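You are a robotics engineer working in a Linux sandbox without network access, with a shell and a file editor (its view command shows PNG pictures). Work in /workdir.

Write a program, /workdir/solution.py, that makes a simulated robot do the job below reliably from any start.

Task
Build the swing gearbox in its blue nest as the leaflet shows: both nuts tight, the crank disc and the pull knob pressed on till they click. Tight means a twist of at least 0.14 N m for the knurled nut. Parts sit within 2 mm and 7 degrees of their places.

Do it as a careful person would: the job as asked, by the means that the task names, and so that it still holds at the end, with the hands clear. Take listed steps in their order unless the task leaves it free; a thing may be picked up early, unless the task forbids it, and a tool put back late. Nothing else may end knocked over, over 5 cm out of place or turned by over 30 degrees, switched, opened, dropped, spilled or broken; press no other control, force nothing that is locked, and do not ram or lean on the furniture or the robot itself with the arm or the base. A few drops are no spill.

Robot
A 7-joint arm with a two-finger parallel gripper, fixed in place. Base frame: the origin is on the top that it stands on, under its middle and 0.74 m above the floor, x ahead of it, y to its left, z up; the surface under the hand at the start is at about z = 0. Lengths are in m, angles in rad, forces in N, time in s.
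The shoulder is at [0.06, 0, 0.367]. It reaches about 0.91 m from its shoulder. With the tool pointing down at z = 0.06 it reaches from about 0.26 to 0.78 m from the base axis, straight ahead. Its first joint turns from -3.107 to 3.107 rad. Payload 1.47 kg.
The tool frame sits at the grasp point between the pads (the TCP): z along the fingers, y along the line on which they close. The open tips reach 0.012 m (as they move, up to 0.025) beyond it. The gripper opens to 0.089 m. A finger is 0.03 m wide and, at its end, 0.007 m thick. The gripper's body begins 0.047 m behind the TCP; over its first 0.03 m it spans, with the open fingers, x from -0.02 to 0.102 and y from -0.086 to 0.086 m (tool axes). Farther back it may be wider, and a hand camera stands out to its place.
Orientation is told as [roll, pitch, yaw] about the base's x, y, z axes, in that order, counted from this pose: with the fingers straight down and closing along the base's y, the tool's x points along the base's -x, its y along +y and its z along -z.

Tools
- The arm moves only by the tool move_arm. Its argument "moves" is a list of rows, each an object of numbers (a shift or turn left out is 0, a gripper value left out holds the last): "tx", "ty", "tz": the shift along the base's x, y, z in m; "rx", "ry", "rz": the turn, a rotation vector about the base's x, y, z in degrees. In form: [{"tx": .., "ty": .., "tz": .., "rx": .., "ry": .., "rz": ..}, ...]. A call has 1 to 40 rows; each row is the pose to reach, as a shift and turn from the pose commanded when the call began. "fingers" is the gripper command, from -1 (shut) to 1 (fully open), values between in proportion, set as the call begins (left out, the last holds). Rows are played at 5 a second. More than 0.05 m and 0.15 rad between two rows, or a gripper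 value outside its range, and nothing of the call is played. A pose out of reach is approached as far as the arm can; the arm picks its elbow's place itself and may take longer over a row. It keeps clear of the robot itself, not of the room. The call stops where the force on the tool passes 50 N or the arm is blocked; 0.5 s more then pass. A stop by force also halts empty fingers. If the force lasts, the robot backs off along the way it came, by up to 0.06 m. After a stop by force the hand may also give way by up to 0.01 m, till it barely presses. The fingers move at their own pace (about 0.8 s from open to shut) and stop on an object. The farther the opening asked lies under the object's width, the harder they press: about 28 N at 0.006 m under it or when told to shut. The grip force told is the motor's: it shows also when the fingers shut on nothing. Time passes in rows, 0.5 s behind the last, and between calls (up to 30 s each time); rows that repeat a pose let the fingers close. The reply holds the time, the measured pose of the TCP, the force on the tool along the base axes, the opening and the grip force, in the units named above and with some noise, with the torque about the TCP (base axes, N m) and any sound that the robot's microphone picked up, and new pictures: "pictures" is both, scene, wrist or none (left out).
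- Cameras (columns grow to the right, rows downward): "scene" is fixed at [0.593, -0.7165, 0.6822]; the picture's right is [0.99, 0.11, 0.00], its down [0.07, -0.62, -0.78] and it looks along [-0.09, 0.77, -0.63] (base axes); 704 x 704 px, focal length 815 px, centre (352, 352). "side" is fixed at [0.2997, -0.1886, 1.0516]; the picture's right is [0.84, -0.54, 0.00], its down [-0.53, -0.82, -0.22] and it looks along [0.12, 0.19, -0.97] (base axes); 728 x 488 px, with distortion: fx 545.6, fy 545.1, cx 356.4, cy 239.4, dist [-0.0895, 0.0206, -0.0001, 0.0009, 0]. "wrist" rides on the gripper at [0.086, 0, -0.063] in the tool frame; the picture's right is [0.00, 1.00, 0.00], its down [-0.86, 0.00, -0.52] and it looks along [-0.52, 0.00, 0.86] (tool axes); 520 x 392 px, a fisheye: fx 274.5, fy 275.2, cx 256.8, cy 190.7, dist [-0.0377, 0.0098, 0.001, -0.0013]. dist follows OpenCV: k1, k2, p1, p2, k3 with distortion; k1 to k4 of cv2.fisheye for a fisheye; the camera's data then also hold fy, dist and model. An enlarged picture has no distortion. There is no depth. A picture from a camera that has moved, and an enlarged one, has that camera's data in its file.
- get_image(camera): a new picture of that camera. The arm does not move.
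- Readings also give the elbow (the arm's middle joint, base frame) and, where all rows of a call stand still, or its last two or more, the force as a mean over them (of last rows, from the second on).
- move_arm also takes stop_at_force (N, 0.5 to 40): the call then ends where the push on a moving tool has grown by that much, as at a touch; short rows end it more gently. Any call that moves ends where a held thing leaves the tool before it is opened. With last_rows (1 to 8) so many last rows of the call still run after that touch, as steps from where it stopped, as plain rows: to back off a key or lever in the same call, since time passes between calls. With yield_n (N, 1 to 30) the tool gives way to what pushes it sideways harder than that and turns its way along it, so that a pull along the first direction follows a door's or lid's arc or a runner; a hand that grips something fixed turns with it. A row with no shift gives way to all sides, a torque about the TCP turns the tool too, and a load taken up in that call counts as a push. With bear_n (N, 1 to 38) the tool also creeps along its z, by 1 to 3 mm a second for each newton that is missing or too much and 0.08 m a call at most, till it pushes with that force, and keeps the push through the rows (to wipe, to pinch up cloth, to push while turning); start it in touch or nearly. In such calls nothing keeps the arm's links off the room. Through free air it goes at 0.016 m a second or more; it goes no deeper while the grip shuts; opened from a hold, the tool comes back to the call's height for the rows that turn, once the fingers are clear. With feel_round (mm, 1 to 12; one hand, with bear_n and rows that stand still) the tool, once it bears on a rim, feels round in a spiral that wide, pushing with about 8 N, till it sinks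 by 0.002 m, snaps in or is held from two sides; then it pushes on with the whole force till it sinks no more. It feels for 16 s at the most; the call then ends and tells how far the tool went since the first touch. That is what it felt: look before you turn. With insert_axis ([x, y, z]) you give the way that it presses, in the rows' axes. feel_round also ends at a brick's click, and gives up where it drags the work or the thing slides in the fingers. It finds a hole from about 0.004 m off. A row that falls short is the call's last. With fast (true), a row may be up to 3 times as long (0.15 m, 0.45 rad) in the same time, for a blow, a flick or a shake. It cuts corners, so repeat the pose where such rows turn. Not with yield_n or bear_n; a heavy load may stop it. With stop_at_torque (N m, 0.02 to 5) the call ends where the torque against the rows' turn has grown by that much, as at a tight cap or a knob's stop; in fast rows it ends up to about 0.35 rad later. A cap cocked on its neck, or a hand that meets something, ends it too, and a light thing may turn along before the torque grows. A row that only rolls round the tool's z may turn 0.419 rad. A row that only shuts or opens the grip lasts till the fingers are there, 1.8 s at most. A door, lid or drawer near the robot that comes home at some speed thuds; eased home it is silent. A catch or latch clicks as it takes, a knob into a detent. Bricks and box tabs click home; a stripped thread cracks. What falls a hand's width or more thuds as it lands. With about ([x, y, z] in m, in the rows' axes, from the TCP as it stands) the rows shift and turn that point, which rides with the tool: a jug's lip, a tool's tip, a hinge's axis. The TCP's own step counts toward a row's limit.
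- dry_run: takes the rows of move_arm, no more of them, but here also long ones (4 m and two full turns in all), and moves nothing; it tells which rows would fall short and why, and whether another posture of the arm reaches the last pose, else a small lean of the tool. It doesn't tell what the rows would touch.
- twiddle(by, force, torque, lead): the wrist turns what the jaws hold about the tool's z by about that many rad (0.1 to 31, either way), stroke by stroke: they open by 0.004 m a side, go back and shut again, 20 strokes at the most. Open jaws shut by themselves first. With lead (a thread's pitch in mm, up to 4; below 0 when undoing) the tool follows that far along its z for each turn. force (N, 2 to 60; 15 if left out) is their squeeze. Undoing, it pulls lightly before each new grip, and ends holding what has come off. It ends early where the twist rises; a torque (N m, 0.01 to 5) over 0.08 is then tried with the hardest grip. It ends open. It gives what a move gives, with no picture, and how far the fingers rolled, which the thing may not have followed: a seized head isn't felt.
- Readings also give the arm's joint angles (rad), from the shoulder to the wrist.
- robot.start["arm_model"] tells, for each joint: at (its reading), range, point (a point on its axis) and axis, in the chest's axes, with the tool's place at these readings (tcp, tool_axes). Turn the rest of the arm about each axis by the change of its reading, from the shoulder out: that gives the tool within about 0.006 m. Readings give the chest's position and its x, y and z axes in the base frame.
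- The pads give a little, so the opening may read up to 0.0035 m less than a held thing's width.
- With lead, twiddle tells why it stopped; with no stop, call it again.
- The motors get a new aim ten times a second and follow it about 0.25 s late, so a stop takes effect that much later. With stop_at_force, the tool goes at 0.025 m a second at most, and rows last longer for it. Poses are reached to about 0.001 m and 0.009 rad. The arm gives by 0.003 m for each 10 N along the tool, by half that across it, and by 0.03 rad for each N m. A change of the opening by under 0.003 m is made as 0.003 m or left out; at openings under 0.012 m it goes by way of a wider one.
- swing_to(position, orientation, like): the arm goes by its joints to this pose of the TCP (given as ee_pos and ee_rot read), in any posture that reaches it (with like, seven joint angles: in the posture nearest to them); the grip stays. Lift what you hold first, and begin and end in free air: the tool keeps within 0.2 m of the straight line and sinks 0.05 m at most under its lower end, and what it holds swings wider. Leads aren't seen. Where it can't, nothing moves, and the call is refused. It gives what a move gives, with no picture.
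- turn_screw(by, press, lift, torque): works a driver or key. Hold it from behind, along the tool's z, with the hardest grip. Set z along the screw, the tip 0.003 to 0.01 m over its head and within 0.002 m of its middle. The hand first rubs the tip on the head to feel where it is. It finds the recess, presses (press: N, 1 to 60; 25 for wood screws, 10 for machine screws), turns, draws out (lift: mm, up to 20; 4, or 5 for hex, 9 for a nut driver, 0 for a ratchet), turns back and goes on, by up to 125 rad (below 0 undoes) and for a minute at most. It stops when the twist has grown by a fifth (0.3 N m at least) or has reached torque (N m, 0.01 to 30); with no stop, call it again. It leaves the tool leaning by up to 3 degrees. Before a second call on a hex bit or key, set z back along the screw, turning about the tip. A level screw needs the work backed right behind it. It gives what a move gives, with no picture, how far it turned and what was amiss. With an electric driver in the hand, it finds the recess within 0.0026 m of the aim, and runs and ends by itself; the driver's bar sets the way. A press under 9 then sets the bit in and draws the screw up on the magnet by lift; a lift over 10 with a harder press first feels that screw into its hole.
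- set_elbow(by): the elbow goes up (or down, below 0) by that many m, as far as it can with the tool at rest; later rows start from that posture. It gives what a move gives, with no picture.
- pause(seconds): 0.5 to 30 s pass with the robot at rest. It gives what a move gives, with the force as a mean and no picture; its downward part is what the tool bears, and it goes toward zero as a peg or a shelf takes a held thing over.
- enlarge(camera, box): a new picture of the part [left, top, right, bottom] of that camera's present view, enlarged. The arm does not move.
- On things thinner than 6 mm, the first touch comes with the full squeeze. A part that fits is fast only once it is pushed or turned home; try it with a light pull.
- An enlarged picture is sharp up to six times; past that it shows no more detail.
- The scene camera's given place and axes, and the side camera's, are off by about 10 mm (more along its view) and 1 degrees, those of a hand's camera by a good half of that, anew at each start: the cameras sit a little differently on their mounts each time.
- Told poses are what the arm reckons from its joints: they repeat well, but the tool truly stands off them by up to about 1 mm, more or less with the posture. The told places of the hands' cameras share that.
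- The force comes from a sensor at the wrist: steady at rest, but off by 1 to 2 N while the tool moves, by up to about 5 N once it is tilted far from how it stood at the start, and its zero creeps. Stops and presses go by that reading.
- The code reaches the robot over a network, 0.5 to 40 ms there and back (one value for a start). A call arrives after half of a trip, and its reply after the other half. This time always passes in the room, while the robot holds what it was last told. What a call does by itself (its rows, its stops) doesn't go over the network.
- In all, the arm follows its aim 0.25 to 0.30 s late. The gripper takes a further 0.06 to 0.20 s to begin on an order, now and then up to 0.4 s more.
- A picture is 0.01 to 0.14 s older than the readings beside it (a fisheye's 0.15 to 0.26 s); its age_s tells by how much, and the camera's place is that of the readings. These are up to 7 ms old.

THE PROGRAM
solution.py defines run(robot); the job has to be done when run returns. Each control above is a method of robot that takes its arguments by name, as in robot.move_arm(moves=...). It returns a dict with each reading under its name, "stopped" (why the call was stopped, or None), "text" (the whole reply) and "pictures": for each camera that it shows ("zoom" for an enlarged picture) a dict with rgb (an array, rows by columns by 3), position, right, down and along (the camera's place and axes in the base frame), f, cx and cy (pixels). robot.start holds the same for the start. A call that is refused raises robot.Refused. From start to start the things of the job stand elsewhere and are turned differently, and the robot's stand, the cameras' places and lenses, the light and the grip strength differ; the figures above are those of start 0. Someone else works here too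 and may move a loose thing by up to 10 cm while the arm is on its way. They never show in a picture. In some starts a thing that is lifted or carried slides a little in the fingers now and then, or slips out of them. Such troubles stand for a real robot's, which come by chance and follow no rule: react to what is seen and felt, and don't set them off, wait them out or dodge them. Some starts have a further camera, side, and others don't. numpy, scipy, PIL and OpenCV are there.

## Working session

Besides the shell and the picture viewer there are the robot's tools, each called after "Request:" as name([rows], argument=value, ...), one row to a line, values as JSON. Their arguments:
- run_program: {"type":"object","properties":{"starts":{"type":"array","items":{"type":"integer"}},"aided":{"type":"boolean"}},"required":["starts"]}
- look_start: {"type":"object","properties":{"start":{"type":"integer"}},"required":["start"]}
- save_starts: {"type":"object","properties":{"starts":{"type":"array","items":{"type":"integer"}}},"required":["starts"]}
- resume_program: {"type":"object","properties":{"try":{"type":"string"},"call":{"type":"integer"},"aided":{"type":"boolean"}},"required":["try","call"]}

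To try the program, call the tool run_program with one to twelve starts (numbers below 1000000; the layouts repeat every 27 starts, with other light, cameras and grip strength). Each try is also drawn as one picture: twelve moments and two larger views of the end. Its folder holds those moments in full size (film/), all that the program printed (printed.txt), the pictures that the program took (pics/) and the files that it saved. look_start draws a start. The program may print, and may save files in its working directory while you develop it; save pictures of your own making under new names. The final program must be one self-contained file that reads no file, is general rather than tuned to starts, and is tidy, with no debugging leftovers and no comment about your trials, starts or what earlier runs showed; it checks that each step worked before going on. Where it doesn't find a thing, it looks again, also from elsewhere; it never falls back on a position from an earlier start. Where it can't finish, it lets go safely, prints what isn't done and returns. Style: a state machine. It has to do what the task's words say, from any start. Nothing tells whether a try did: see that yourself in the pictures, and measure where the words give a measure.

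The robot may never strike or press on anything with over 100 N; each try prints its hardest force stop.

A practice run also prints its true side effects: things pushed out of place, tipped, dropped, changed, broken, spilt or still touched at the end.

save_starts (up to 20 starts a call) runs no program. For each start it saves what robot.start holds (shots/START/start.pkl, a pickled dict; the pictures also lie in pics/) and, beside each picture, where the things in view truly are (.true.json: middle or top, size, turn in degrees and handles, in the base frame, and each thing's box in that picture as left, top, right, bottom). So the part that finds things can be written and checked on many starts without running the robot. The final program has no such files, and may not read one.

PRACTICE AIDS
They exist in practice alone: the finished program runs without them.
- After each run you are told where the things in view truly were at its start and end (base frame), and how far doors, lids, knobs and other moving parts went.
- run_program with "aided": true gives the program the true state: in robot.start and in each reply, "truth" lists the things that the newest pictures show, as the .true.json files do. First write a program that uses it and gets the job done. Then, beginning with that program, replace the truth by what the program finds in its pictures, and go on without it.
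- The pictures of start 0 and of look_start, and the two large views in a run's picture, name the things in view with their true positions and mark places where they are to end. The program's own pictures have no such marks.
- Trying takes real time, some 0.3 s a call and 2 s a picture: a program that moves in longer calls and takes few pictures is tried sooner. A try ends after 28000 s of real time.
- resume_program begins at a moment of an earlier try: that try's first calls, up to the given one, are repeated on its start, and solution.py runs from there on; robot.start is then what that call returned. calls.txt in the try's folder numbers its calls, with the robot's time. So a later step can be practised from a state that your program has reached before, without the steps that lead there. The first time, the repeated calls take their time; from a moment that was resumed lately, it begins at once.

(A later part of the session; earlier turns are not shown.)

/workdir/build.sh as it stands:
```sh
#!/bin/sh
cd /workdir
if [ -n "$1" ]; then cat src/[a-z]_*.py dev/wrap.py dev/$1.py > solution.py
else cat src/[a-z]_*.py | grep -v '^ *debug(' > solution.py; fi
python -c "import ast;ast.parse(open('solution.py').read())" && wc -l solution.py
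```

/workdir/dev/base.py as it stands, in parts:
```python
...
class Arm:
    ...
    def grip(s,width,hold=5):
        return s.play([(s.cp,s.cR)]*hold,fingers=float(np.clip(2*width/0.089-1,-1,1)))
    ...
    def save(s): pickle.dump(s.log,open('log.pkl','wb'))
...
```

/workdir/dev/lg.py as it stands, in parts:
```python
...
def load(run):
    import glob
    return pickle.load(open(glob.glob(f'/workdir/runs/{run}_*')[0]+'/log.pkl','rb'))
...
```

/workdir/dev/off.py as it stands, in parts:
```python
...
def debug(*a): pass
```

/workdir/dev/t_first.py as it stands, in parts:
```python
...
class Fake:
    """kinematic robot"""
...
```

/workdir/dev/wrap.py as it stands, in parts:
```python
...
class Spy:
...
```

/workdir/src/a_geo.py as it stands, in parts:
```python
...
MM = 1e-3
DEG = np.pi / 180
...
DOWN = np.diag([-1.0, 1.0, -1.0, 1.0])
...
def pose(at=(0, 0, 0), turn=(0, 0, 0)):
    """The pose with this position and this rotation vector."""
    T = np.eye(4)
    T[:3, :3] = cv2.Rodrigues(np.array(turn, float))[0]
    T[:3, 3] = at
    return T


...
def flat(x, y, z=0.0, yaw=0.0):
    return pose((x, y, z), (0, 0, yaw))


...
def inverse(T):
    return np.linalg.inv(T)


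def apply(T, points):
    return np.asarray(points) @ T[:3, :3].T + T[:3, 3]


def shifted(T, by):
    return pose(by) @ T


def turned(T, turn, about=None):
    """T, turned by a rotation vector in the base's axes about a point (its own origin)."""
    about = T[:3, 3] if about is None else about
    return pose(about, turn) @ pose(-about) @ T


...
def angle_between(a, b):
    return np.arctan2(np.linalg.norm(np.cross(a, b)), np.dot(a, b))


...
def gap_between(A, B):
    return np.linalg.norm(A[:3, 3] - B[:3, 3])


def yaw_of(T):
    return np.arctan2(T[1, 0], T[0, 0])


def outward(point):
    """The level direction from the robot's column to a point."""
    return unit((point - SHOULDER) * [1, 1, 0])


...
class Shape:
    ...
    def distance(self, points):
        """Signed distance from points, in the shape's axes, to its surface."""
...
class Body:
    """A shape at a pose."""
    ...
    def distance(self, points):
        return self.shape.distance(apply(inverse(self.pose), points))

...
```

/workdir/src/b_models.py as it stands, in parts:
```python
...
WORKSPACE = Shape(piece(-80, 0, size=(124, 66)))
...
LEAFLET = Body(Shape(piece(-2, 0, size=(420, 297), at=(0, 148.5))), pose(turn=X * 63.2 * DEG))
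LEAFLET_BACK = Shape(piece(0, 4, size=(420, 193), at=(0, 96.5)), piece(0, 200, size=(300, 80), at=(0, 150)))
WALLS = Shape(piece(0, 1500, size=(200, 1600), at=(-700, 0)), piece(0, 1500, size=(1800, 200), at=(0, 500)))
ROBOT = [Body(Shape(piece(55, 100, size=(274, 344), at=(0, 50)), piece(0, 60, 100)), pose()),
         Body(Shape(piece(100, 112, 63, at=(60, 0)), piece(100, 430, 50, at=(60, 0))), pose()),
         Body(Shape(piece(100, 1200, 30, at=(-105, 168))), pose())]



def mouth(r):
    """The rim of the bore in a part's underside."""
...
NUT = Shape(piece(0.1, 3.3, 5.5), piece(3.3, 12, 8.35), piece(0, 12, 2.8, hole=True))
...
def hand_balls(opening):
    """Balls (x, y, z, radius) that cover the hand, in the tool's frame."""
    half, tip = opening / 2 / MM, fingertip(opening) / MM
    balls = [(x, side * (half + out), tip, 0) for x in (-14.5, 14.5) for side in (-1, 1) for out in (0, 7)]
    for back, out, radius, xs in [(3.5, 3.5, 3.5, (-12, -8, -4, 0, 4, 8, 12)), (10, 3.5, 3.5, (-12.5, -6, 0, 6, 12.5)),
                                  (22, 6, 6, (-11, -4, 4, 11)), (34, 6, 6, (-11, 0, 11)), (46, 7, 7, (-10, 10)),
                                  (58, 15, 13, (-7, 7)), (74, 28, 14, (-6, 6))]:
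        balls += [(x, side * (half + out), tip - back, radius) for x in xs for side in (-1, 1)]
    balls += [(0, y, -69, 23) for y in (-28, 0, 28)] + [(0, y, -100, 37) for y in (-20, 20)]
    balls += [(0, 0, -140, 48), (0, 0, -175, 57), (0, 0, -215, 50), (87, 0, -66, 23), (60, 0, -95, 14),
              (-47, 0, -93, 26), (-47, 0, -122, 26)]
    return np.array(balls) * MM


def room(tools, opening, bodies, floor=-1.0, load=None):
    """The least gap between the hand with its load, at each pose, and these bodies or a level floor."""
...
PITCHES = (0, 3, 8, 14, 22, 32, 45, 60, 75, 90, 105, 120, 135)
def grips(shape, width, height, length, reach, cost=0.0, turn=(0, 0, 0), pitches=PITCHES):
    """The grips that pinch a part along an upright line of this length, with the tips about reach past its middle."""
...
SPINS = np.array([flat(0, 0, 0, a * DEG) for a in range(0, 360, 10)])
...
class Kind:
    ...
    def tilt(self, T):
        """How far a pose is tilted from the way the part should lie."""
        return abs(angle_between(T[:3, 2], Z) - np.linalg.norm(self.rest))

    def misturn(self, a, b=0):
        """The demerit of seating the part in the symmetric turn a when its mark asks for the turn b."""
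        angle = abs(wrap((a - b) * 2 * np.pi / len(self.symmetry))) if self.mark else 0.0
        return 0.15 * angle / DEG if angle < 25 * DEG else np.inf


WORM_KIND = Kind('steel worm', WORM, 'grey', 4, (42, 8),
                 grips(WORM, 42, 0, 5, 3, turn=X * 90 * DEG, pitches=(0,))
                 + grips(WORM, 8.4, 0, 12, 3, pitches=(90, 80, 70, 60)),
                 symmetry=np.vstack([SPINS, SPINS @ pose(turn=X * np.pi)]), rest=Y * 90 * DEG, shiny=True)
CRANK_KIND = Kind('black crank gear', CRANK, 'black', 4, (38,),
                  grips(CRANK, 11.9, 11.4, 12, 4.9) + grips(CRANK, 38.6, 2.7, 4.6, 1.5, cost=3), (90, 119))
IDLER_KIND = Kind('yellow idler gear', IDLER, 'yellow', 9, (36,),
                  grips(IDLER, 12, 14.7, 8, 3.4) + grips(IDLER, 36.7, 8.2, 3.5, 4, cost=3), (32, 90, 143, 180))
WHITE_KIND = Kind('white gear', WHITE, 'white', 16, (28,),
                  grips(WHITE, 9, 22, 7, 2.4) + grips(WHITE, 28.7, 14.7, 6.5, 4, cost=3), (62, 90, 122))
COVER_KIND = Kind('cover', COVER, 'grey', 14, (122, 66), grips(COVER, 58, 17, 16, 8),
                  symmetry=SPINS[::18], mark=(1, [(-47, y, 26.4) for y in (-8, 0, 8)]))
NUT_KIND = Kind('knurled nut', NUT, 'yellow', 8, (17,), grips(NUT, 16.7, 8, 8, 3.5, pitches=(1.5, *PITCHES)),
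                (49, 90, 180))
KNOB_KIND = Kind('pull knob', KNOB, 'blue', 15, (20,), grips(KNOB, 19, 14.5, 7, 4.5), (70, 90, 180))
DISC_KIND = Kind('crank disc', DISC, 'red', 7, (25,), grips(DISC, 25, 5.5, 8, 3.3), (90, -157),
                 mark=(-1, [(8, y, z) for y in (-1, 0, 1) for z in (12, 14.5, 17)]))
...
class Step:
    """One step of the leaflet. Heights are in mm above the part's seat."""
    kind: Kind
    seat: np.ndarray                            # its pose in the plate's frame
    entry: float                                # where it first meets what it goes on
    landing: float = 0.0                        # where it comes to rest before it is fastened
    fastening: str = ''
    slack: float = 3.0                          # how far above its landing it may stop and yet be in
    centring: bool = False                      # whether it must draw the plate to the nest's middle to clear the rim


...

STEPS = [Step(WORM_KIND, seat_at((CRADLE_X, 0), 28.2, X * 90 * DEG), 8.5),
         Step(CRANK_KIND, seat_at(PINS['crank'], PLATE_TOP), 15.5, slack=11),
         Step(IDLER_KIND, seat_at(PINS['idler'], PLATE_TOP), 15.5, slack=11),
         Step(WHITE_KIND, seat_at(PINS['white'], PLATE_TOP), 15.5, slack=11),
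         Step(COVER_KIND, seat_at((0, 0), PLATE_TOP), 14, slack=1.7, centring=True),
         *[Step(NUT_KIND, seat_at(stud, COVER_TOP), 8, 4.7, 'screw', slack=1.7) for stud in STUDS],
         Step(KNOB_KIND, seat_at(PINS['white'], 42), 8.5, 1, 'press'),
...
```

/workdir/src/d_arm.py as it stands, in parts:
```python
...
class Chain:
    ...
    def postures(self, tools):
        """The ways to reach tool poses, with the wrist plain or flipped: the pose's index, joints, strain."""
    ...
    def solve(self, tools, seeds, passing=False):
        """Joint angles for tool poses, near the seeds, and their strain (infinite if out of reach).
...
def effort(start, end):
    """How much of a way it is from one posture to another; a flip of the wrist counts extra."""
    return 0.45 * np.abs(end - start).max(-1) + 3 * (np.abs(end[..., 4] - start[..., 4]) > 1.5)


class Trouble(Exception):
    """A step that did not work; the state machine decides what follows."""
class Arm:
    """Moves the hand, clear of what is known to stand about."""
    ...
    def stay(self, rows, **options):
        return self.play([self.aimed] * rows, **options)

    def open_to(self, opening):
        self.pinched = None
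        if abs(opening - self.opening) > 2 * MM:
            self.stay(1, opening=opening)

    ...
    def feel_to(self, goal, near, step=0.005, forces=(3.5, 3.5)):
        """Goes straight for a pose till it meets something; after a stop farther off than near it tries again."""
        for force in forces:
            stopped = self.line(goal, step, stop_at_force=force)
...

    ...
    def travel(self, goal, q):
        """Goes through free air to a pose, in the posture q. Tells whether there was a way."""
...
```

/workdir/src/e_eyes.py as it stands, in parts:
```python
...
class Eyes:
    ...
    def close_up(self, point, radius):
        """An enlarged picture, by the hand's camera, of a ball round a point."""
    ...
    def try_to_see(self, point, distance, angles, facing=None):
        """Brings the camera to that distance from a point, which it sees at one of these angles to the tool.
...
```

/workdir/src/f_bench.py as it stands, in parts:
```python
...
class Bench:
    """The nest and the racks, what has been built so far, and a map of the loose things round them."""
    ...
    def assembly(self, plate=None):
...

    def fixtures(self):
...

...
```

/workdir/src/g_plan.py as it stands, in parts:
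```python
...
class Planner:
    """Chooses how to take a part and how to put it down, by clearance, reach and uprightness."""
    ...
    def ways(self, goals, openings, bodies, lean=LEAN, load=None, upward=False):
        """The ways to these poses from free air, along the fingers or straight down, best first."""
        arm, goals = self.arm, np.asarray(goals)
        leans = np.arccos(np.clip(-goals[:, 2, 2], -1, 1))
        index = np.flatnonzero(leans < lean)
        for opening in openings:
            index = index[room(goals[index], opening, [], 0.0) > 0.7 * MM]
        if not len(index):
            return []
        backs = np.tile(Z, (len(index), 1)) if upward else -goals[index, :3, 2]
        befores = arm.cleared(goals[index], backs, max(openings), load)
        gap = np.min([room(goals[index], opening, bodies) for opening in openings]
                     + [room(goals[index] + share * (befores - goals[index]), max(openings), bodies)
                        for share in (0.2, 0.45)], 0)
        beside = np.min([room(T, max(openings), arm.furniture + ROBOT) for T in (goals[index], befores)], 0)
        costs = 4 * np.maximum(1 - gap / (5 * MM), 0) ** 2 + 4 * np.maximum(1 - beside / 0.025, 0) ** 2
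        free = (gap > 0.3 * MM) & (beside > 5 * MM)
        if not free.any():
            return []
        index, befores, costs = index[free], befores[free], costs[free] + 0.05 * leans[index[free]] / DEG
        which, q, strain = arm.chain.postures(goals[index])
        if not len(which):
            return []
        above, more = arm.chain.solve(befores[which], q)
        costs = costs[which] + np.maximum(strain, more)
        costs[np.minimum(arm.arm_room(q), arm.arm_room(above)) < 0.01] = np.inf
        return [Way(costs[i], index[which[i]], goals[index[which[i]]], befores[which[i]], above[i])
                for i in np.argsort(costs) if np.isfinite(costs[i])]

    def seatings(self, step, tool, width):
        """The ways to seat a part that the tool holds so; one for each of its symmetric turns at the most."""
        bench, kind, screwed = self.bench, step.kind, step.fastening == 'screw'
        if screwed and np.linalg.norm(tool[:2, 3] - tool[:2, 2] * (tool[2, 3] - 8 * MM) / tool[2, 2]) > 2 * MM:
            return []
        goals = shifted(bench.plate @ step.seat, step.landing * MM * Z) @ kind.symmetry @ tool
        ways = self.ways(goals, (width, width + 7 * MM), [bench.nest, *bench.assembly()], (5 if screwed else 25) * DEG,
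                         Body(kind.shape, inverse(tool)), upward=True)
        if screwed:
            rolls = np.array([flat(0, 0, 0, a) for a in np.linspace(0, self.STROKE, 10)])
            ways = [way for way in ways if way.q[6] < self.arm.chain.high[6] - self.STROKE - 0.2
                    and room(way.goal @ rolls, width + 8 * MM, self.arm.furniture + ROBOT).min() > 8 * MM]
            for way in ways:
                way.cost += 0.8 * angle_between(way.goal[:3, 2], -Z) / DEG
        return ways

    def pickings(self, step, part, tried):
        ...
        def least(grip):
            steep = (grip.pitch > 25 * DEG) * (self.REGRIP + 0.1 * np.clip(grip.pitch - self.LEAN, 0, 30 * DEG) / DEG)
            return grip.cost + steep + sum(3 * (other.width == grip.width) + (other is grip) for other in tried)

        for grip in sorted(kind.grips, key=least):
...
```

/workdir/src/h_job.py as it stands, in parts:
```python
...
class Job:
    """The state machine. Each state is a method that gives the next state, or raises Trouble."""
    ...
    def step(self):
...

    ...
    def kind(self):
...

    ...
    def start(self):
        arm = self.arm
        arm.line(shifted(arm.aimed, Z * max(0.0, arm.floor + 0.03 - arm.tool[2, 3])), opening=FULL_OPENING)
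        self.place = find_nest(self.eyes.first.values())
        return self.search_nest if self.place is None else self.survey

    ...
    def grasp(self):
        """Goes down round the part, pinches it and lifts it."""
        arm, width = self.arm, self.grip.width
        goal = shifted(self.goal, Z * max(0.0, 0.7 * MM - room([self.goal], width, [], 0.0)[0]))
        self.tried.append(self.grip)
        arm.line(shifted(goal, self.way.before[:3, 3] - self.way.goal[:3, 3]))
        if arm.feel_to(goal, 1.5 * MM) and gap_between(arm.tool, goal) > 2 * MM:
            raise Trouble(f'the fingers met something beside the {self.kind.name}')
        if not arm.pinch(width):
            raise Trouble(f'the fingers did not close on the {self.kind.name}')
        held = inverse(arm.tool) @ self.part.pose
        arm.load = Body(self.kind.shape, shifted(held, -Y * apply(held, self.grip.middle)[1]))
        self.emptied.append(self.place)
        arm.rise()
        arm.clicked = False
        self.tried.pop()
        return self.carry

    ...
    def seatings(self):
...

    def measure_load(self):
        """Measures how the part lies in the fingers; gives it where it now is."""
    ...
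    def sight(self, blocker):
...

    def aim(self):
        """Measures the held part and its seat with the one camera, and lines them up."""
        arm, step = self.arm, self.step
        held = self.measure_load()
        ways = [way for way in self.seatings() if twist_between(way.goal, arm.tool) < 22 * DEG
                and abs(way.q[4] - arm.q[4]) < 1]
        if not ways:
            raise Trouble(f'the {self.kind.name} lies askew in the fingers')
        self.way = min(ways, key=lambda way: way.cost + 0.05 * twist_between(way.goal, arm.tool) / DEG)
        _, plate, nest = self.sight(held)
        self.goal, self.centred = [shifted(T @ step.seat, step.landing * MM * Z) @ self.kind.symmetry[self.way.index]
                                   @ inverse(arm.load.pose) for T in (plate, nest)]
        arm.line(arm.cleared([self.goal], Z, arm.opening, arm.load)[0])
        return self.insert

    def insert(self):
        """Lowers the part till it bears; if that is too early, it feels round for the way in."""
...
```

```bash
cd /workdir && cat > dev/r8.py <<'E'
import re
def run(robot):
    arm = Arm(robot); arm.floor = 0.05; out = []
    for opening in (0.089, 0.018):
        arm.open_to(opening)
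        for yaw in range(0, 360, 30):
            T = flat(0.06, -0.29, 0.2, yaw * DEG) @ DOWN
            i, q, s = arm.chain.postures([T]); s = s + 5 * (np.abs(q[:, 4]) < 1.5) + effort(arm.q, q)
            if not any(arm.travel(T, q[k]) for k in np.argsort(s)): print('no', yaw); continue
            line = []
            for z in (0.02, 0.035, 0.05, 0.065, 0.08, 0.095):
                ds = np.arange(0, 40) * 0.004
                r = robot.dry_run(moves=[dict(tz=z - 0.2, ty=float(d)) for d in ds])
                m = re.search(r'row (\d+): ([^;]*)', r['text'])
                if not m: line.append(r['text'][:100]); continue
                P = shifted(T, (0, ds[int(m[1]) - 1], z - 0.2))
                out.append((opening, P, m[2], r['text'][:600]))
                line.append('%d:%d/%d%s' % ((-0.122 - P[1, 3]) / MM, room([P], opening, ROBOT)[0] / MM, room([P], 0.089, ROBOT)[0] / MM, '' if 'body' in m[2] else '?'))
            print(opening, yaw, round(arm.q[4], 1), *line)
    print(out[0][3]); pickle.dump(out, open('dry.pkl', 'wb'))
E
./build.sh r8
```

```text
1863 solution.py
```

Request:
run_program(starts=[4], aided=true)

```text
start 4: the program ran to its end; ended at 50 s after 160 calls; force stops 0; side effects: none; picture: runs/020_start4/film.png
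truly, at the start (base frame, m): crank gear middle [0.762, 0.296, 0.017], turned -32.0 degrees; idler gear middle [0.685, 0.196, 0.01], turned -163.0 degrees; worm gear middle [0.665, 0.381, 0.018], turned 69.0 degrees; steel worm middle [0.636, 0.142, 0.004], turned -37.0 degrees; gearbox cover middle [0.482, 0.026, 0.014], turned -65.0 degrees; knurled nut middle [0.229, 0.244, 0.006], turned 155.0 degrees; knurled nut middle [0.268, -0.076, 0.006], turned -94.0 degrees; crank disc middle [0.325, 0.006, 0.009], turned 91.0 degrees; pull knob middle [0.415, 0.331, 0.01], turned 96.0 degrees; gearbox leaflet middle [0.72, -0.003, 0.133], turned -130.0 degrees; gearbox plate middle [0.536, 0.191, 0.028], turned -128.0 degrees
truly, at the end (base frame, m): crank gear middle [0.762, 0.296, 0.017], turned -32.0 degrees; idler gear middle [0.685, 0.196, 0.01], turned -163.0 degrees; worm gear middle [0.665, 0.381, 0.018], turned 69.0 degrees; steel worm middle [0.636, 0.142, 0.004], turned -37.0 degrees; gearbox cover middle [0.482, 0.026, 0.014], turned -65.0 degrees; knurled nut middle [0.229, 0.244, 0.006], turned 155.0 degrees; knurled nut middle [0.268, -0.076, 0.006], turned -94.0 degrees; crank disc middle [0.325, 0.006, 0.009], turned 91.0 degrees; pull knob middle [0.415, 0.331, 0.01], turned 96.0 degrees; fan blade middle [-0.156, -0.339, 0.029], turned -38.0 degrees; fan blade middle [-0.187, -0.378, 0.029], turned -38.0 degrees; rim ring middle [-0.083, -0.55, 0.015], turned -128.0 degrees; fan blade middle [-0.218, -0.417, 0.029], turned -38.0 degrees; fan blade middle [-0.249, -0.456, 0.029], turned -38.0 degrees
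0.089 0 -0.0 91:5/5 91:5/5 83:2/2 71:3/3 63:7/7 63:8/8
0.089 30 -0.0 83:4/4 79:0/0 75:1/1 67:3/3 60:4/4 63:9/9
0.089 60 -0.0 60:-2/-2 55:0/0 47:0/0 47:3/3 43:3/3 51:11/11
0.089 90 0.0 60:-7/-7 27:2/2 23:3/3 19:2/2 35:18/18? 51:35/35
0.089 120 -0.0 60:-2/-2 55:0/0 47:0/0 47:3/3 43:3/3 51:11/11
0.089 150 -0.0 83:4/4 79:0/0 75:1/1 67:3/3 60:4/4 63:9/9
0.089 180 -0.1 91:5/5 91:5/5 83:2/2 71:3/3 63:7/7 63:8/8
0.089 210 0.0 83:4/4 79:0/0 75:1/1 67:3/3 60:4/4 60:5/5
0.089 240 -0.0 99:1/1 91:-6/-6 47:-7/-7 47:3/3 43:3/3 51:11/11
no 270
0.089 300 0.0 99:1/1 91:-6/-6 47:-7/-7 55:7/7? 63:22/22? 67:27/27?
0.089 330 -0.0 83:4/4 79:0/0 75:1/1 67:3/3 60:4/4 63:9/9
0.018 0 -0.0 63:11/-22 63:12/-17 63:12/-8 60:12/-2 35:4/-16? 51:26/0
0.018 30 -0.0 55:6/-23 60:10/-17 60:10/-8 55:11/-2 35:4/-16? 51:26/0
0.018 60 -0.0 60:-2/-2 43:2/-11 39:2/-8 35:4/-5 35:9/-4? 51:28/11
0.018 90 0.0 60:-7/-7 27:2/2 23:3/3 19:0/2 35:18/18? 51:34/35
0.018 120 0.0 60:-2/-2 43:2/-11 39:2/-8 35:4/-5 35:9/-4? 51:28/11
0.018 150 -0.0 55:6/-23 60:10/-17 60:10/-8 55:11/-2 35:4/-16? 51:26/0
0.018 180 -0.0 63:11/-22 63:12/-17 63:12/-8 60:12/-2 35:4/-16? 51:26/0
0.018 210 0.0 63:-2/-15 63:-2/-15 60:0/-8 55:10/-2 35:4/-16? 51:26/0
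0.018 240 -0.1 99:1/1 91:-6/-6 47:-7/-7 35:4/-5 35:9/-4? 51:28/11
no 270
0.018 300 0.0 99:1/1 91:-6/-6 47:-7/-7 55:7/7? 63:22/22? 67:37/27?
0.018 330 -0.0 67:1/-11 63:-2/-15 60:0/-8 55:10/-2 35:4/-16? 51:26/0
would fall short: row 20, 21, 22, 23, 24, 25, 26, 27, 28, 29, 30, 31, 32, 33, 34, 35, 36, 37, 38, 39, 40 (row 20: the arm would meet the robot's body; short by 0.004 m and 0.0 rad; no clear posture reaches the last pose from here)
```

Request:
save_starts(starts=[2708,2735,2762,2789,2816,2843,2711,2738,2765,2792,2819,2706,2733,2760,2787,2814,2710,2737,2764,2791])

```text
shots/2708: start.pkl, pics/000_scene.true.json, pics/000_wrist.true.json, pics/000_side.true.json
shots/2735: start.pkl, pics/000_scene.true.json, pics/000_wrist.true.json, pics/000_side.true.json
shots/2762: start.pkl, pics/000_scene.true.json, pics/000_wrist.true.json, pics/000_side.true.json
shots/2789: start.pkl, pics/000_scene.true.json, pics/000_wrist.true.json, pics/000_side.true.json
shots/2816: start.pkl, pics/000_scene.true.json, pics/000_wrist.true.json, pics/000_side.true.json
shots/2843: start.pkl, pics/000_scene.true.json, pics/000_wrist.true.json, pics/000_side.true.json
shots/2711: start.pkl, pics/000_scene.true.json, pics/000_wrist.true.json, pics/000_side.true.json
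shots/2738: start.pkl, pics/000_scene.true.json, pics/000_wrist.true.json, pics/000_side.true.json
shots/2765: start.pkl, pics/000_scene.true.json, pics/000_wrist.true.json, pics/000_side.true.json
shots/2792: start.pkl, pics/000_scene.true.json, pics/000_wrist.true.json, pics/000_side.true.json
shots/2819: start.pkl, pics/000_scene.true.json, pics/000_wrist.true.json, pics/000_side.true.json
shots/2706: start.pkl, pics/000_scene.true.json, pics/000_wrist.true.json, pics/000_side.true.json
shots/2733: start.pkl, pics/000_scene.true.json, pics/000_wrist.true.json, pics/000_side.true.json
shots/2760: start.pkl, pics/000_scene.true.json, pics/000_wrist.true.json, pics/000_side.true.json
shots/2787: start.pkl, pics/000_scene.true.json, pics/000_wrist.true.json, pics/000_side.true.json
shots/2814: start.pkl, pics/000_scene.true.json, pics/000_wrist.true.json, pics/000_side.true.json
shots/2710: start.pkl, pics/000_scene.true.json, pics/000_wrist.true.json, pics/000_side.true.json
shots/2737: start.pkl, pics/000_scene.true.json, pics/000_wrist.true.json, pics/000_side.true.json
shots/2764: start.pkl, pics/000_scene.true.json, pics/000_wrist.true.json, pics/000_side.true.json
shots/2791: start.pkl, pics/000_scene.true.json, pics/000_wrist.true.json, pics/000_side.true.json
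```

```bash
cd /workdir && cat dev/layouts.py | head -30; cat dev/t_reach.py | head -50
```

```text
import json,numpy as np,glob,pickle
from dev.base import rz
LAY={}
for s in range(40):
    T=LAY.setdefault(s%27,{})
    for c in ['scene','side','wrist']:
        try: j=json.load(open(f'/workdir/shots/{s}/pics/000_{c}.true.json'))
        except: continue
        for t in j['things']:
            n=t['name']
            if n=='knurled nut':
                if n in T and np.linalg.norm(np.array(T[n]['centre'])-t['centre'])>0.01: n='knurled nut2'
            T.setdefault(n,t)
if __name__=='__main__':
  for s,T in LAY.items():
    o=f'{s:2d} '
    if 'gearbox leaflet' in T:
        l=T['gearbox leaflet']; R=rz(np.radians(l['yaw'])); c=np.array(l['centre'])
        for n,t in sorted(T.items()):
            d=R.T@(np.array(t['centre'])-c)*1e3
            if n=='gearbox plate': o=o[:3]+f"PL({d[0]:.0f},{d[1]:.0f},{t['yaw']-l['yaw']:.0f}) "+o[3:]
            elif n!='gearbox leaflet' and abs(d[0])<330 and d[1]>-190: o+=f"{n}({d[0]:.0f},{d[1]:.0f}) "
        o+=' robot '+str(np.round((R.T@(np.array([0.06,0,0])-c))[:2]*1e3))
    print(o)
from dev.off import *
j,V=calibrated('runs/011_start40/'); ch=j.arm.chain; P=j.plate.pose; print(P[:3,3],yaw_of(P)/DEG,np.linalg.norm(P[:2,3]-SHOULDER[:2]))
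for nm,at,z in [('worm',(-44.8,0),0.05),('crank',(26,0),0.046),('crankhi',(26,0),0.08),('cover',(0,0),0.043),('n1',STUDS[0],0.07),('n2',STUDS[1],0.07),('n2hi',STUDS[1],0.1),('wormhi',(-44.8,0),0.09)]:
    o=f"{nm} r={np.linalg.norm(apply(P,(at[0]*MM,at[1]*MM,0))[:2]-SHOULDER[:2]):.3f}"
    for lean in (0,3,6,10):
        tools=[P@flat(at[0]*MM,at[1]*MM,z,a*DEG)@DOWN for a in range(0,360,30)]
        tools=[turned(T,np.cross(outward(T[:3,3]),Z)*lean*DEG) for T in tools]
        i,q,sn=ch.postures(tools); pl=np.abs(q[:,4])<1.5
        o+=f" lean{lean}:{len(set(i[pl]))}/{len(set(i[~pl]))}"+(f"({sn[pl].min():.1f} q4={q[pl][:,3].mean():.2f})" if pl.any() else '')
    print(o)
for v in V[5::2]:
    t=v.tag[0]; print(t['name'],t['centre'],round(np.linalg.norm(np.array(t['centre'][:2])-SHOULDER[:2]),3))
```

```bash
cd /workdir && python - <<'E'
import sys; sys.path.insert(0,'dev'); from sub import sub
sub('b_models.py',[('''(58, 15, 13, (-7, 7)), (74, 28, 14, (-6, 6))]:''','''(58, 15, 13, (-7, 7)), (74, 37 - 0.21 * half, 14, (-6, 6))]:''')])
E
cat > dev/feas.py <<'E'
from dev.cache import *
from dev.t_first import Fake
def things(s):
    T={}
    for c in ['scene','side','wrist']:
        try: j=json.load(open(f'/workdir/shots/{s}/pics/000_{c}.true.json'))
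        except: continue
        for t in j['things']:
            n=t['name']
            if n=='knurled nut' and n in T and np.linalg.norm(np.array(T[n]['centre'])-t['centre'])>0.01: n='knurled nut2'
            T.setdefault(n,t)
    return T
def job_for(s,shift=(0,0,0)):
    T=things(s); st=pickle.load(open(f'/workdir/shots/{s}/start.pkl','rb')); j=Job.__new__(Job); j.arm=Arm(Fake(st))
    if 'gearbox plate' not in T: return None,T
    p=T['gearbox plate']; nest=shifted(flat(*p['centre'][:2],0,p['yaw']*DEG),shift)
    l=T.get('gearbox leaflet'); leaf=shifted(flat(*l['centre'][:2],0,l['yaw']*DEG),shift)@flat(0,-0.096) if l else nest@flat(0,0.18)
    j.arm.furniture=[Body(LEAFLET.shape,leaf@LEAFLET.pose),Body(LEAFLET_BACK,leaf),Body(WALLS,nest)]; j.arm.work,j.arm.floor=[Body(WORKSPACE,shifted(nest,0.05*Z))],Arm.CLUTTER
    j.bench=Bench(nest,nest,j.arm.furniture); j.bench.gaps+=1; j.bench.taken[:]=False; j.planner=Planner(j.arm,j.bench)
    return j,T
ALL=sorted(int(p.split('/')[-2]) for p in glob.glob('/workdir/shots/*/start.pkl'))
if __name__=='__main__':
  for s in sorted(ALL,key=lambda s:s%27):
    j,T=job_for(s)
    if j is None: print(s,'no plate'); continue
    b=j.bench; d=[ROBOT[0].distance(apply(b.plate,st.seat[:3,3]*[1,1,0]+0.08*Z))/MM for st in STEPS]
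    if min(d)>130: continue
    o=[]
    for st in STEPS:
        best=(99,None,None)
        for g in sorted(st.kind.grips,key=lambda g:g.cost):
            if g.cost>best[0] or (g.pitch>25*DEG and st.kind is not WORM_KIND): continue
            W=j.planner.seatings(st,g.tool,g.width)
            if W:
                w=min(W,key=lambda w:w.cost)
                if w.cost+g.cost<best[0]: best=(w.cost+g.cost,g,w)
        c,g,w=best; o.append('NONE' if g is None else '%.1f/l%d/b%d'%(c,angle_between(w.goal[:3,2],-Z)/DEG,room([w.goal],g.width+0.008,ROBOT)[0]/MM))
        b.built.append(Body(st.kind.shape,st.seat))
    print(s,s%27,b.plate[:2,3],round(yaw_of(b.plate)/DEG),'min d',int(min(d)),np.argmin(d),*o,flush=True)
E
OMP_NUM_THREADS=1 timeout 550 python -m dev.feas
```

```text
0 no plate
29 no plate
6 6 [0.27 0.03] -46 min d 98 0 0.7/l0/b39 1.2/l0/b83 1.8/l0/b74 2.7/l7/b62 0.7/l0/b66 1.1/l0/b63 1.0/l0/b119 0.5/l0/b55 1.1/l0/b92
33 6 [0.27 0.03] -46 min d 98 0 0.7/l0/b39 1.2/l0/b46 1.8/l0/b74 2.7/l7/b62 0.7/l0/b66 1.1/l0/b51 1.0/l0/b117 0.5/l0/b55 1.1/l0/b49
2706 6 [0.27 0.03] -46 min d 98 0 0.7/l0/b39 1.2/l0/b46 1.8/l0/b74 2.7/l7/b62 0.7/l0/b47 1.1/l0/b46 1.0/l0/b88 0.5/l0/b55 1.1/l0/b49
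2733 6 [0.27 0.03] -46 min d 98 0 0.7/l0/b39 1.2/l0/b83 1.8/l0/b74 2.7/l7/b62 0.7/l0/b66 1.1/l0/b52 1.0/l0/b117 0.5/l0/b55 1.1/l0/b92
2760 6 [0.27 0.03] -46 min d 98 0 0.7/l0/b39 1.2/l0/b83 1.8/l0/b74 2.7/l7/b62 0.7/l0/b66 1.1/l0/b65 1.0/l0/b120 0.5/l0/b55 1.1/l0/b93
2787 6 [0.27 0.03] -46 min d 98 0 0.7/l0/b39 1.2/l0/b55 1.8/l0/b74 2.7/l7/b29 0.7/l0/b47 1.1/l0/b63 1.0/l0/b75 0.5/l0/b55 1.1/l0/b50
2814 6 [0.27 0.03] -46 min d 98 0 0.7/l0/b39 1.2/l0/b46 1.8/l0/b74 2.7/l7/b62 0.7/l0/b66 1.1/l0/b51 1.0/l0/b117 0.5/l0/b55 1.1/l0/b93
7 7 [ 0.2  -0.22] -96 min d 86 0 0.7/l0/b27 0.9/l0/b78 1.6/l0/b59 2.6/l8/b51 0.6/l0/b67 1.0/l0/b56 0.6/l0/b111 0.5/l0/b44 0.7/l0/b85
34 7 [ 0.2  -0.22] -96 min d 86 0 0.7/l0/b27 0.9/l0/b76 1.6/l0/b59 2.6/l8/b51 0.6/l0/b67 1.0/l0/b40 0.6/l0/b114 0.5/l0/b43 0.7/l0/b55
8 8 [ 0.2  -0.14] -94 min d 47 5 9.7/l20/b24 1.2/l0/b34 1.8/l0/b32 3.1/l7/b23 2.5/l7/b16 2.4/l1/b22 1.0/l0/b38 0.6/l0/b31 1.1/l0/b44
35 8 [ 0.2  -0.14] -94 min d 47 5 9.7/l20/b24 1.2/l0/b34 1.8/l0/b37 3.1/l7/b23 2.5/l7/b16 2.4/l1/b22 1.0/l0/b27 0.6/l0/b26 1.1/l0/b46
2708 8 [ 0.2  -0.14] -94 min d 47 5 9.7/l20/b24 1.2/l0/b34 1.8/l0/b32 3.1/l7/b23 2.5/l7/b16 2.4/l1/b22 1.0/l0/b58 0.6/l0/b31 1.1/l0/b44
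2735 8 [ 0.2  -0.14] -94 min d 47 5 9.7/l20/b24 1.2/l0/b25 1.8/l0/b32 3.1/l7/b23 2.5/l7/b16 2.4/l1/b22 1.0/l0/b50 0.6/l0/b26 1.1/l0/b44
2762 8 [ 0.2  -0.14] -94 min d 47 5 9.7/l20/b24 1.2/l0/b34 1.8/l0/b37 3.1/l7/b23 2.5/l7/b16 2.4/l1/b22 1.0/l0/b60 0.6/l0/b26 1.1/l0/b43
2789 8 [ 0.2  -0.14] -94 min d 47 5 9.7/l20/b24 1.2/l0/b34 1.8/l0/b32 3.1/l7/b23 2.5/l7/b16 2.4/l1/b22 1.0/l0/b50 0.6/l0/b26 1.1/l0/b49
2816 8 [ 0.2  -0.14] -94 min d 47 5 9.7/l20/b24 1.2/l0/b34 1.8/l0/b32 3.1/l7/b23 2.5/l7/b16 2.4/l1/b22 1.0/l0/b47 0.6/l0/b26 1.1/l0/b43
2843 8 [ 0.2  -0.14] -94 min d 47 5 9.7/l20/b24 1.2/l0/b34 1.8/l0/b32 3.1/l7/b23 2.5/l7/b16 2.4/l1/b22 1.0/l0/b65 0.6/l0/b26 1.1/l0/b49
10 10 [0.24 0.14] -41 min d 73 0 1.1/l0/b17 1.2/l0/b28 1.7/l0/b49 2.6/l8/b40 0.6/l0/b47 1.0/l0/b30 0.9/l0/b55 0.5/l0/b34 1.1/l0/b33
37 10 [0.24 0.14] -41 min d 73 0 1.1/l0/b17 1.2/l0/b63 1.7/l0/b49 2.6/l8/b40 0.6/l0/b47 1.0/l0/b51 0.9/l0/b101 0.5/l0/b33 1.1/l0/b75
2710 no plate
2737 10 [0.24 0.14] -41 min d 73 0 1.1/l0/b17 1.2/l0/b68 1.7/l0/b49 2.6/l8/b40 0.6/l0/b47 1.0/l0/b51 0.9/l0/b100 0.5/l0/b33 1.1/l0/b75
2764 10 [0.24 0.14] -41 min d 73 0 1.1/l0/b17 1.2/l0/b68 1.7/l0/b49 2.6/l8/b40 0.6/l0/b47 1.0/l0/b33 0.9/l0/b100 0.5/l0/b33 1.1/l0/b75
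2791 no plate
11 11 [ 0.22 -0.16] -97 min d 68 5 1.2/l0/b16 1.2/l0/b55 1.7/l0/b51 2.6/l8/b29 0.7/l0/b20 1.0/l0/b35 0.7/l0/b90 0.5/l0/b41 1.1/l0/b63
38 11 [ 0.22 -0.16] -97 min d 68 5 1.2/l0/b16 1.2/l0/b37 1.7/l0/b51 2.6/l8/b29 0.7/l0/b20 1.0/l0/b29 0.7/l0/b62 0.5/l0/b44 1.1/l0/b33
2711 11 [ 0.22 -0.16] -97 min d 68 5 1.2/l0/b16 1.2/l0/b52 1.7/l0/b55 2.6/l8/b29 0.7/l0/b20 1.0/l0/b29 0.7/l0/b73 0.5/l0/b41 1.1/l0/b33
2738 11 [ 0.22 -0.16] -97 min d 68 5 1.2/l0/b16 1.2/l0/b49 1.7/l0/b55 2.6/l8/b29 0.7/l0/b20 1.0/l0/b35 0.7/l0/b86 0.5/l0/b52 1.1/l0/b63
2765 11 [ 0.22 -0.16] -97 min d 68 5 1.2/l0/b16 1.2/l0/b52 1.7/l0/b55 2.6/l8/b29 0.7/l0/b20 1.0/l0/b25 0.7/l0/b75 0.5/l0/b41 1.1/l0/b33
2792 11 [ 0.22 -0.16] -97 min d 68 5 1.2/l0/b16 1.2/l0/b37 1.7/l0/b51 2.6/l8/b29 0.7/l0/b20 1.0/l0/b30 0.7/l0/b90 0.5/l0/b41 1.1/l0/b33
2819 11 [ 0.22 -0.16] -97 min d 68 5 1.2/l0/b16 1.2/l0/b52 1.7/l0/b55 2.6/l8/b29 0.7/l0/b20 1.0/l0/b29 0.7/l0/b73 0.5/l0/b41 1.1/l0/b33
13 no plate
15 15 [0.26 0.14] -41 min d 93 0 0.7/l0/b37 1.2/l0/b81 1.7/l0/b69 2.6/l8/b56 0.6/l0/b67 1.0/l0/b63 0.7/l0/b118 0.5/l0/b51 1.1/l0/b91
```

```bash
cd /workdir && python - <<'E'
import sys; sys.path.insert(0,'dev'); from sub import sub
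sub('b_models.py',[
("return 0.15 * angle / DEG if","return 0.6 * angle / DEG if"),
("grips(NUT, 16.7, 8, 8, 3.5, pitches=(1.5, *PITCHES)),\n                (49, 90, 180))","grips(NUT, 16.7, 8, 8, 3.5), (49, 90, 180))"),
("""    centring: bool""","""    lean: float = 25.0                          # by how many degrees the hand may lean as it seats it
    centring: bool"""),
("X * 90 * DEG), 8.5),","X * 90 * DEG), 8.5, lean=45),"),
("'screw', slack=1.7)","'screw', slack=1.7, lean=5)"),
("pose())]\n\n\n\n","pose())]\n\n\n")])
sub('g_plan.py',[
("(beside > 5 * MM)","(beside > 8 * MM)"),
('''        """The ways to seat a part that the tool holds so; one for each of its symmetric turns at the most."""
''','''        """The ways to seat a part that the tool holds so, by its symmetric turns; at a pinch, a little aslant."""
'''),
('''        goals = shifted(bench.plate @ step.seat, step.landing * MM * Z) @ kind.symmetry @ tool
        ways = self.ways(goals, (width, width + 7 * MM), [bench.nest, *bench.assembly()], (5 if screwed else 25) * DEG,
                         Body(kind.shape, inverse(tool)), upward=True)
        if screwed:
            rolls = np.array([flat(0, 0, 0, a) for a in np.linspace(0, self.STROKE, 10)])
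            ways = [way for way in ways if way.q[6] < self.arm.chain.high[6] - self.STROKE - 0.2
                    and room(way.goal @ rolls, width + 8 * MM, self.arm.furniture + ROBOT).min() > 8 * MM]
            for way in ways:
                way.cost += 0.8 * angle_between(way.goal[:3, 2], -Z) / DEG
        return ways
''','''        seat = shifted(bench.plate @ step.seat, step.landing * MM * Z)
        for slant in (0, 1.5, -1.5):
            goals = turned(seat, np.cross(outward(seat[:3, 3]), Z) * slant * DEG) @ kind.symmetry @ tool
            ways = self.ways(goals, (width, width + 7 * MM), [bench.nest, *bench.assembly()], step.lean * DEG,
                             Body(kind.shape, inverse(tool)), upward=True)
            ways = [way for way in ways if not screwed or self.can_roll(way, width + 8 * MM)]
            for way in ways:
                way.cost += 2 * abs(slant) + 0.8 * screwed * angle_between(way.goal[:3, 2], -Z) / DEG
            if ways:
                return ways
        return []

    def can_roll(self, way, opening):
        """Whether the hand has room there for a stroke on a nut."""
        rolls = np.array([flat(0, 0, 0, a) for a in np.linspace(0, self.STROKE, 10)])
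        return (way.q[6] < self.arm.chain.high[6] - self.STROKE - 0.2
                and room(way.goal @ rolls, opening, self.arm.furniture + ROBOT).min() > 8 * MM)
'''),
('''            return grip.cost + steep + sum(3 * (other.width == grip.width) + (other is grip) for other in tried)
''','''            return grip.cost + steep + sum(2 + 2 * (other.pitch == grip.pitch) + (other is grip)
                                           for other in tried if other.width == grip.width)
''')])
sub('h_job.py',[
('''        _, plate, nest = self.sight(held)
        self.goal, self.centred = [shifted(T @ step.seat, step.landing * MM * Z) @ self.kind.symmetry[self.way.index]
                                   @ inverse(arm.load.pose) for T in (plate, nest)]
''','''        on_plate = inverse(self.bench.plate) @ self.way.goal
        _, plate, nest = self.sight(held)
        self.goal, self.centred = plate @ on_plate, nest @ on_plate
'''),
('''        arm, step = self.arm, self.step
        held = self.measure_load()''','''        arm = self.arm
        held = self.measure_load()'''),
('''        if arm.feel_to(goal, 1.5 * MM) and gap_between(arm.tool, goal) > 2 * MM:
            raise Trouble(f'the fingers met something beside the {self.kind.name}')
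''','''        arm.feel_to(goal, 1.5 * MM)
        if gap_between(arm.tool, goal) > 2.5 * MM:
            raise Trouble(f'the fingers did not get down round the {self.kind.name}')
''')])
E
sed -i 's/for s in sorted(ALL,key=lambda s:s%27):/for s in sorted([s for s in ALL if s<27 or s in (27,2710)],key=lambda s:s%27):/; s/if min(d)>130: continue/pass/' dev/feas.py; OMP_NUM_THREADS=1 timeout 550 python -m dev.feas
```

```text
0 no plate
27 0 [0.44 0.03] -39 min d 271 0 0.3/l0/b212 0.7/l0/b258 1.3/l0/b248 2.4/l8/b195 0.2/l0/b246 0.6/l0/b222 0.6/l0/b289 0.0/l0/b225 0.6/l0/b260
1 1 [0.36 0.26] -7 min d 179 0 0.3/l0/b79 0.7/l0/b137 1.3/l0/b160 2.4/l8/b129 0.2/l0/b117 0.6/l0/b123 0.6/l0/b166 0.0/l0/b137 0.6/l0/b185
2 2 [0.51 0.15] -134 min d 354 6 0.3/l0/b345 0.7/l0/b296 1.3/l0/b314 2.3/l8/b311 0.2/l0/b309 0.6/l0/b297 0.6/l0/b289 0.0/l0/b326 0.6/l0/b291
3 3 [0.34 0.3 ] 0 min d 173 0 0.3/l0/b82 0.7/l0/b131 1.3/l0/b153 2.4/l8/b94 0.2/l0/b115 0.6/l0/b122 0.6/l0/b162 0.0/l0/b134 0.6/l0/b188
4 4 [0.54 0.19] -128 min d 382 1 0.3/l0/b350 0.7/l0/b326 1.3/l0/b339 2.3/l8/b362 0.2/l0/b331 0.6/l0/b280 0.6/l0/b318 0.0/l0/b348 0.6/l0/b319
5 5 [0.3  0.02] -51 min d 138 0 0.7/l0/b62 1.1/l0/b95 1.7/l0/b112 2.6/l8/b73 0.6/l0/b89 1.0/l0/b46 0.6/l0/b151 0.5/l0/b92 1.0/l0/b84
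6 6 [0.27 0.03] -46 min d 98 0 0.7/l0/b39 1.2/l0/b83 1.8/l0/b74 2.7/l7/b62 0.7/l0/b66 1.1/l0/b63 1.0/l0/b119 0.5/l0/b55 1.1/l0/b92
7 7 [ 0.2  -0.22] -96 min d 86 0 0.7/l0/b27 0.9/l0/b78 1.6/l0/b59 2.6/l8/b51 0.6/l0/b67 1.0/l0/b56 0.6/l0/b111 0.5/l0/b44 0.7/l0/b85
8 8 [ 0.2  -0.14] -94 min d 47 5 8.0/l41/b51 1.2/l0/b34 1.8/l0/b32 3.1/l7/b23 2.5/l7/b16 3.1/l0/b23 1.0/l0/b38 0.6/l0/b31 1.1/l0/b44
9 9 [ 0.29 -0.34] -89 min d 227 0 0.3/l0/b172 0.7/l0/b190 1.3/l0/b205 2.3/l8/b158 0.2/l0/b203 0.6/l0/b182 0.6/l0/b252 0.0/l0/b182 0.6/l0/b193
10 10 [0.24 0.14] -41 min d 73 0 1.1/l0/b17 1.2/l0/b28 1.7/l0/b49 2.6/l8/b40 0.6/l0/b47 1.0/l0/b30 0.9/l0/b55 0.5/l0/b34 1.1/l0/b33
2710 no plate
11 11 [ 0.22 -0.16] -97 min d 68 5 1.2/l0/b16 1.2/l0/b55 1.7/l0/b51 2.6/l8/b29 0.7/l0/b20 1.0/l0/b35 0.7/l0/b90 0.5/l0/b41 1.1/l0/b63
12 12 [ 0.26 -0.25] -90 min d 148 0 0.4/l0/b86 0.7/l0/b135 1.3/l0/b121 2.5/l7/b97 0.2/l0/b120 0.6/l0/b102 0.6/l0/b170 0.0/l0/b100 0.6/l0/b100
13 no plate
14 14 [0.36 0.24] -5 min d 178 0 0.3/l0/b72 0.7/l0/b138 1.3/l0/b160 2.4/l8/b89 0.2/l0/b154 0.6/l0/b151 0.6/l0/b166 0.0/l0/b138 0.6/l0/b188
15 15 [0.26 0.14] -41 min d 93 0 0.7/l0/b37 1.2/l0/b81 1.7/l0/b69 2.6/l8/b56 0.6/l0/b67 1.0/l0/b63 0.7/l0/b118 0.5/l0/b51 1.1/l0/b91
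16 16 [0.33 0.29] -1 min d 165 0 0.3/l0/b105 0.7/l0/b163 1.3/l0/b146 2.4/l8/b117 0.2/l0/b142 0.6/l0/b136 0.6/l0/b195 0.0/l0/b127 0.6/l0/b170
17 17 [0.3  0.45] -89 min d 257 6 0.3/l0/b256 0.7/l0/b201 1.3/l0/b226 2.3/l8/b249 0.2/l0/b221 0.6/l0/b216 0.6/l0/b196 0.0/l0/b241 0.6/l0/b196
18 18 [0.31 0.01] -49 min d 142 0 0.7/l0/b81 1.0/l0/b122 1.7/l0/b117 2.6/l8/b103 0.6/l0/b106 1.0/l0/b92 0.6/l0/b156 0.5/l0/b97 0.9/l0/b128
19 19 [0.44 0.29] -131 min d 285 6 0.3/l0/b283 0.7/l0/b237 1.3/l0/b253 2.3/l8/b276 0.2/l0/b249 0.6/l0/b240 0.6/l0/b224 0.0/l0/b265 0.6/l0/b226
20 20 [ 0.42 -0.28] 176 min d 292 6 0.3/l0/b263 0.7/l0/b241 1.3/l0/b271 2.3/l7/b251 0.2/l0/b225 0.6/l0/b269 0.6/l0/b233 0.0/l0/b292 0.6/l0/b237
21 21 [ 0.45 -0.07] -48 min d 281 0 0.3/l0/b220 0.7/l0/b267 1.3/l0/b255 2.3/l8/b212 0.2/l0/b246 0.6/l0/b227 0.6/l0/b300 0.0/l0/b233 0.6/l0/b264
22 22 [0.36 0.26] -3 min d 180 0 0.3/l0/b115 0.7/l0/b179 1.3/l0/b161 2.4/l8/b93 0.2/l0/b155 0.6/l0/b154 0.6/l0/b210 0.0/l0/b145 0.6/l0/b187
23 23 [ 0.44 -0.05] -45 min d 270 0 0.3/l0/b186 0.7/l0/b226 1.3/l0/b245 2.4/l7/b225 0.2/l0/b217 0.6/l0/b220 0.6/l0/b288 0.0/l0/b223 0.6/l0/b215
24 24 [0.33 0.08] -39 min d 154 0 0.7/l0/b64 0.8/l0/b110 1.4/l0/b131 2.6/l8/b78 0.3/l0/b98 1.0/l0/b68 0.6/l0/b177 0.3/l0/b109 0.7/l0/b104
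25 25 [ 0.32 -0.12] -84 min d 160 5 0.5/l0/b107 0.8/l0/b133 1.3/l0/b134 2.6/l8/b122 0.3/l0/b105 0.9/l0/b108 0.6/l0/b137 0.2/l0/b122 0.6/l0/b136
26 26 [0.52 0.14] -136 min d 362 6 0.3/l0/b357 0.7/l0/b305 1.3/l0/b287 2.3/l8/b350 0.2/l0/b320 0.6/l0/b314 0.6/l0/b302 0.0/l0/b298 0.6/l0/b300
```

```bash
cd /workdir && cat > dev/t_w8.py <<'E'
from dev.feas import *
j,T=job_for(8); st=STEPS[0]; R_=[]
for g in st.kind.grips:
    W=j.planner.seatings(st,g.tool,g.width)
    for w in W[:1]: R_.append((w.cost+g.cost,g,w,len(W)))
for c,g,w,n in sorted(R_,key=lambda r:r[0])[:14]:
    q,s=j.arm.chain.solve([w.goal],w.q)
    print('%.1f'%c,n,g.width,round(g.pitch/DEG),round(g.cost,1),'lean',round(angle_between(w.goal[:3,2],-Z)/DEG),q[0],s,j.arm.chain.solve([w.before],w.q)[1],room([w.goal,w.before],g.width+0.007,ROBOT)/MM,room([w.goal],g.width,j.bench.fixtures())/MM)
E
OMP_NUM_THREADS=1 python -m dev.t_w8
```

```text
8.0 2 0.008400000000000001 60 2.5 lean 41 [ 0.11  0.36 -0.17  2.77 -0.63  0.7   0.77] [0.27] [0.22] [51.84 50.19] [0.53]
8.0 2 0.008400000000000001 60 2.5 lean 41 [ 0.14  0.84 -0.    2.29  2.64 -0.73  0.85] [0.3] [0.3] [28.17 46.71] [0.53]
8.2 16 0.008400000000000001 60 4.9 lean 30 [-0.36  0.24 -0.07  2.81 -0.28  0.6  -0.08] [0.06] [0.05] [48.68 46.15] [1.62]
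8.5 14 0.008400000000000001 60 4.9 lean 30 [-0.4   0.7   0.09  2.3   2.85 -0.68  0.03] [0.33] [0.34] [39.18 46.15] [1.62]
8.5 4 0.008400000000000001 60 3.7 lean 30 [-0.36  0.24 -0.07  2.81 -0.29  0.6  -0.08] [0.06] [0.06] [48.35 45.48] [0.45]
8.8 4 0.008400000000000001 60 3.7 lean 30 [-0.4   0.71  0.09  2.3   2.85 -0.67  0.03] [0.33] [0.34] [37.84 45.48] [0.45]
9.7 9 0.008400000000000001 70 4.9 lean 36 [-0.82  0.34  0.05  2.69  0.19  0.73 -0.97] [0.02] [0.02] [52.77 49.62] [0.73]
9.7 7 0.008400000000000001 70 4.9 lean 20 [-0.43  0.56  0.09  2.44  2.84 -0.5   0.02] [0.33] [0.35] [24.21 49.71] [0.39]
10.7 2 0.008400000000000001 70 4.8 lean 44 [ 0.46  0.85 -0.06  2.42  2.54 -0.64 -1.91] [0.31] [0.31] [40.92 45.12] [0.41]
```

```bash
cd /workdir && cat > dev/r9.py <<'E'
import warnings; warnings.simplefilter('ignore')
NAME = {WORM_KIND.name: 'steel worm', COVER_KIND.name: 'gearbox cover', CRANK_KIND.name: 'crank gear', IDLER_KIND.name: 'idler gear', WHITE_KIND.name: 'worm gear', NUT_KIND.name: 'knurled nut', KNOB_KIND.name: 'pull knob', DISC_KIND.name: 'crank disc'}
def truth_of(job):
    ts = [t for t in job.robot.truth if t['name'] == NAME[job.kind.name]]
    return [(np.round(apply(inverse(job.bench.plate), t['centre']) / MM).astype(int).tolist(), t['tilt']) for t in ts]
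class Dropper(Job):
    def grasp(s):
        if s.dropped_once: debug('TRUTH', truth_of(s), np.round(apply(inverse(s.bench.plate), s.part.middle) / MM), round(s.kind.tilt(s.part.pose) / DEG))
        return super().grasp()
    def insert(s):
        arm = s.arm
        if not s.dropped_once and 9 - len(s.steps) in s.which:
            s.dropped_once = True
            d = np.r_[s.rnd.normal(size=2) * s.rnd.choice([0.002, 0.012, 0.02]), 0]
            arm.line(shifted(arm.aimed, d)); arm.stay(2, opening=min(0.089, s.grip.width + 0.012)); arm.stay(3, opening=s.grip.width - 0.008)
            s.sight0 = s.eyes.close_up(apply(s.bench.plate, 0.02 * Z), 0.12)
            print('DROP', s.kind.name, np.round(d / MM)[:2], truth_of(s)); debug('DROP', s.kind.name, truth_of(s))
        return super().insert()
    def begin_step(s):
        s.dropped_once = False
        if 9 - len(s.steps) > max(s.which): s.steps = []
        return super().begin_step()
def run(robot):
    spy = Spy(robot); job = Dropper(spy); job.rnd = np.random.default_rng(int(abs(robot.start['ee_pos'][1]) * 1e4))
    job.which = WHICH[job.rnd.integers(len(WHICH))]
    try: job.run()
    except Exception: traceback.print_exc(); debug(traceback.format_exc())
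    if job.steps:
        debug('EXTRA'); job.arm.open_to(0.03)
        for k in range(3):
            c = apply(job.bench.plate, 0.02 * Z)
            if job.eyes.try_to_see(c, 0.19, (5, 12), apply(SPINS[12 * k], X)): job.eyes.close_up(c, 0.08)
        print('END', job.kind.name, truth_of(job))
    spy.save(); pickle.dump((job.eyes.trim, job.bench.nest.pose, job.bench.plate, job.arm.furniture[1].pose), open('cal.pkl', 'wb'))
WHICH = [(0, 1, 2, 3, 4), (1, 2, 3, 4), (2, 3, 4), (3, 4), (4,)]
E
./build.sh r9
```

```text
1886 solution.py
```

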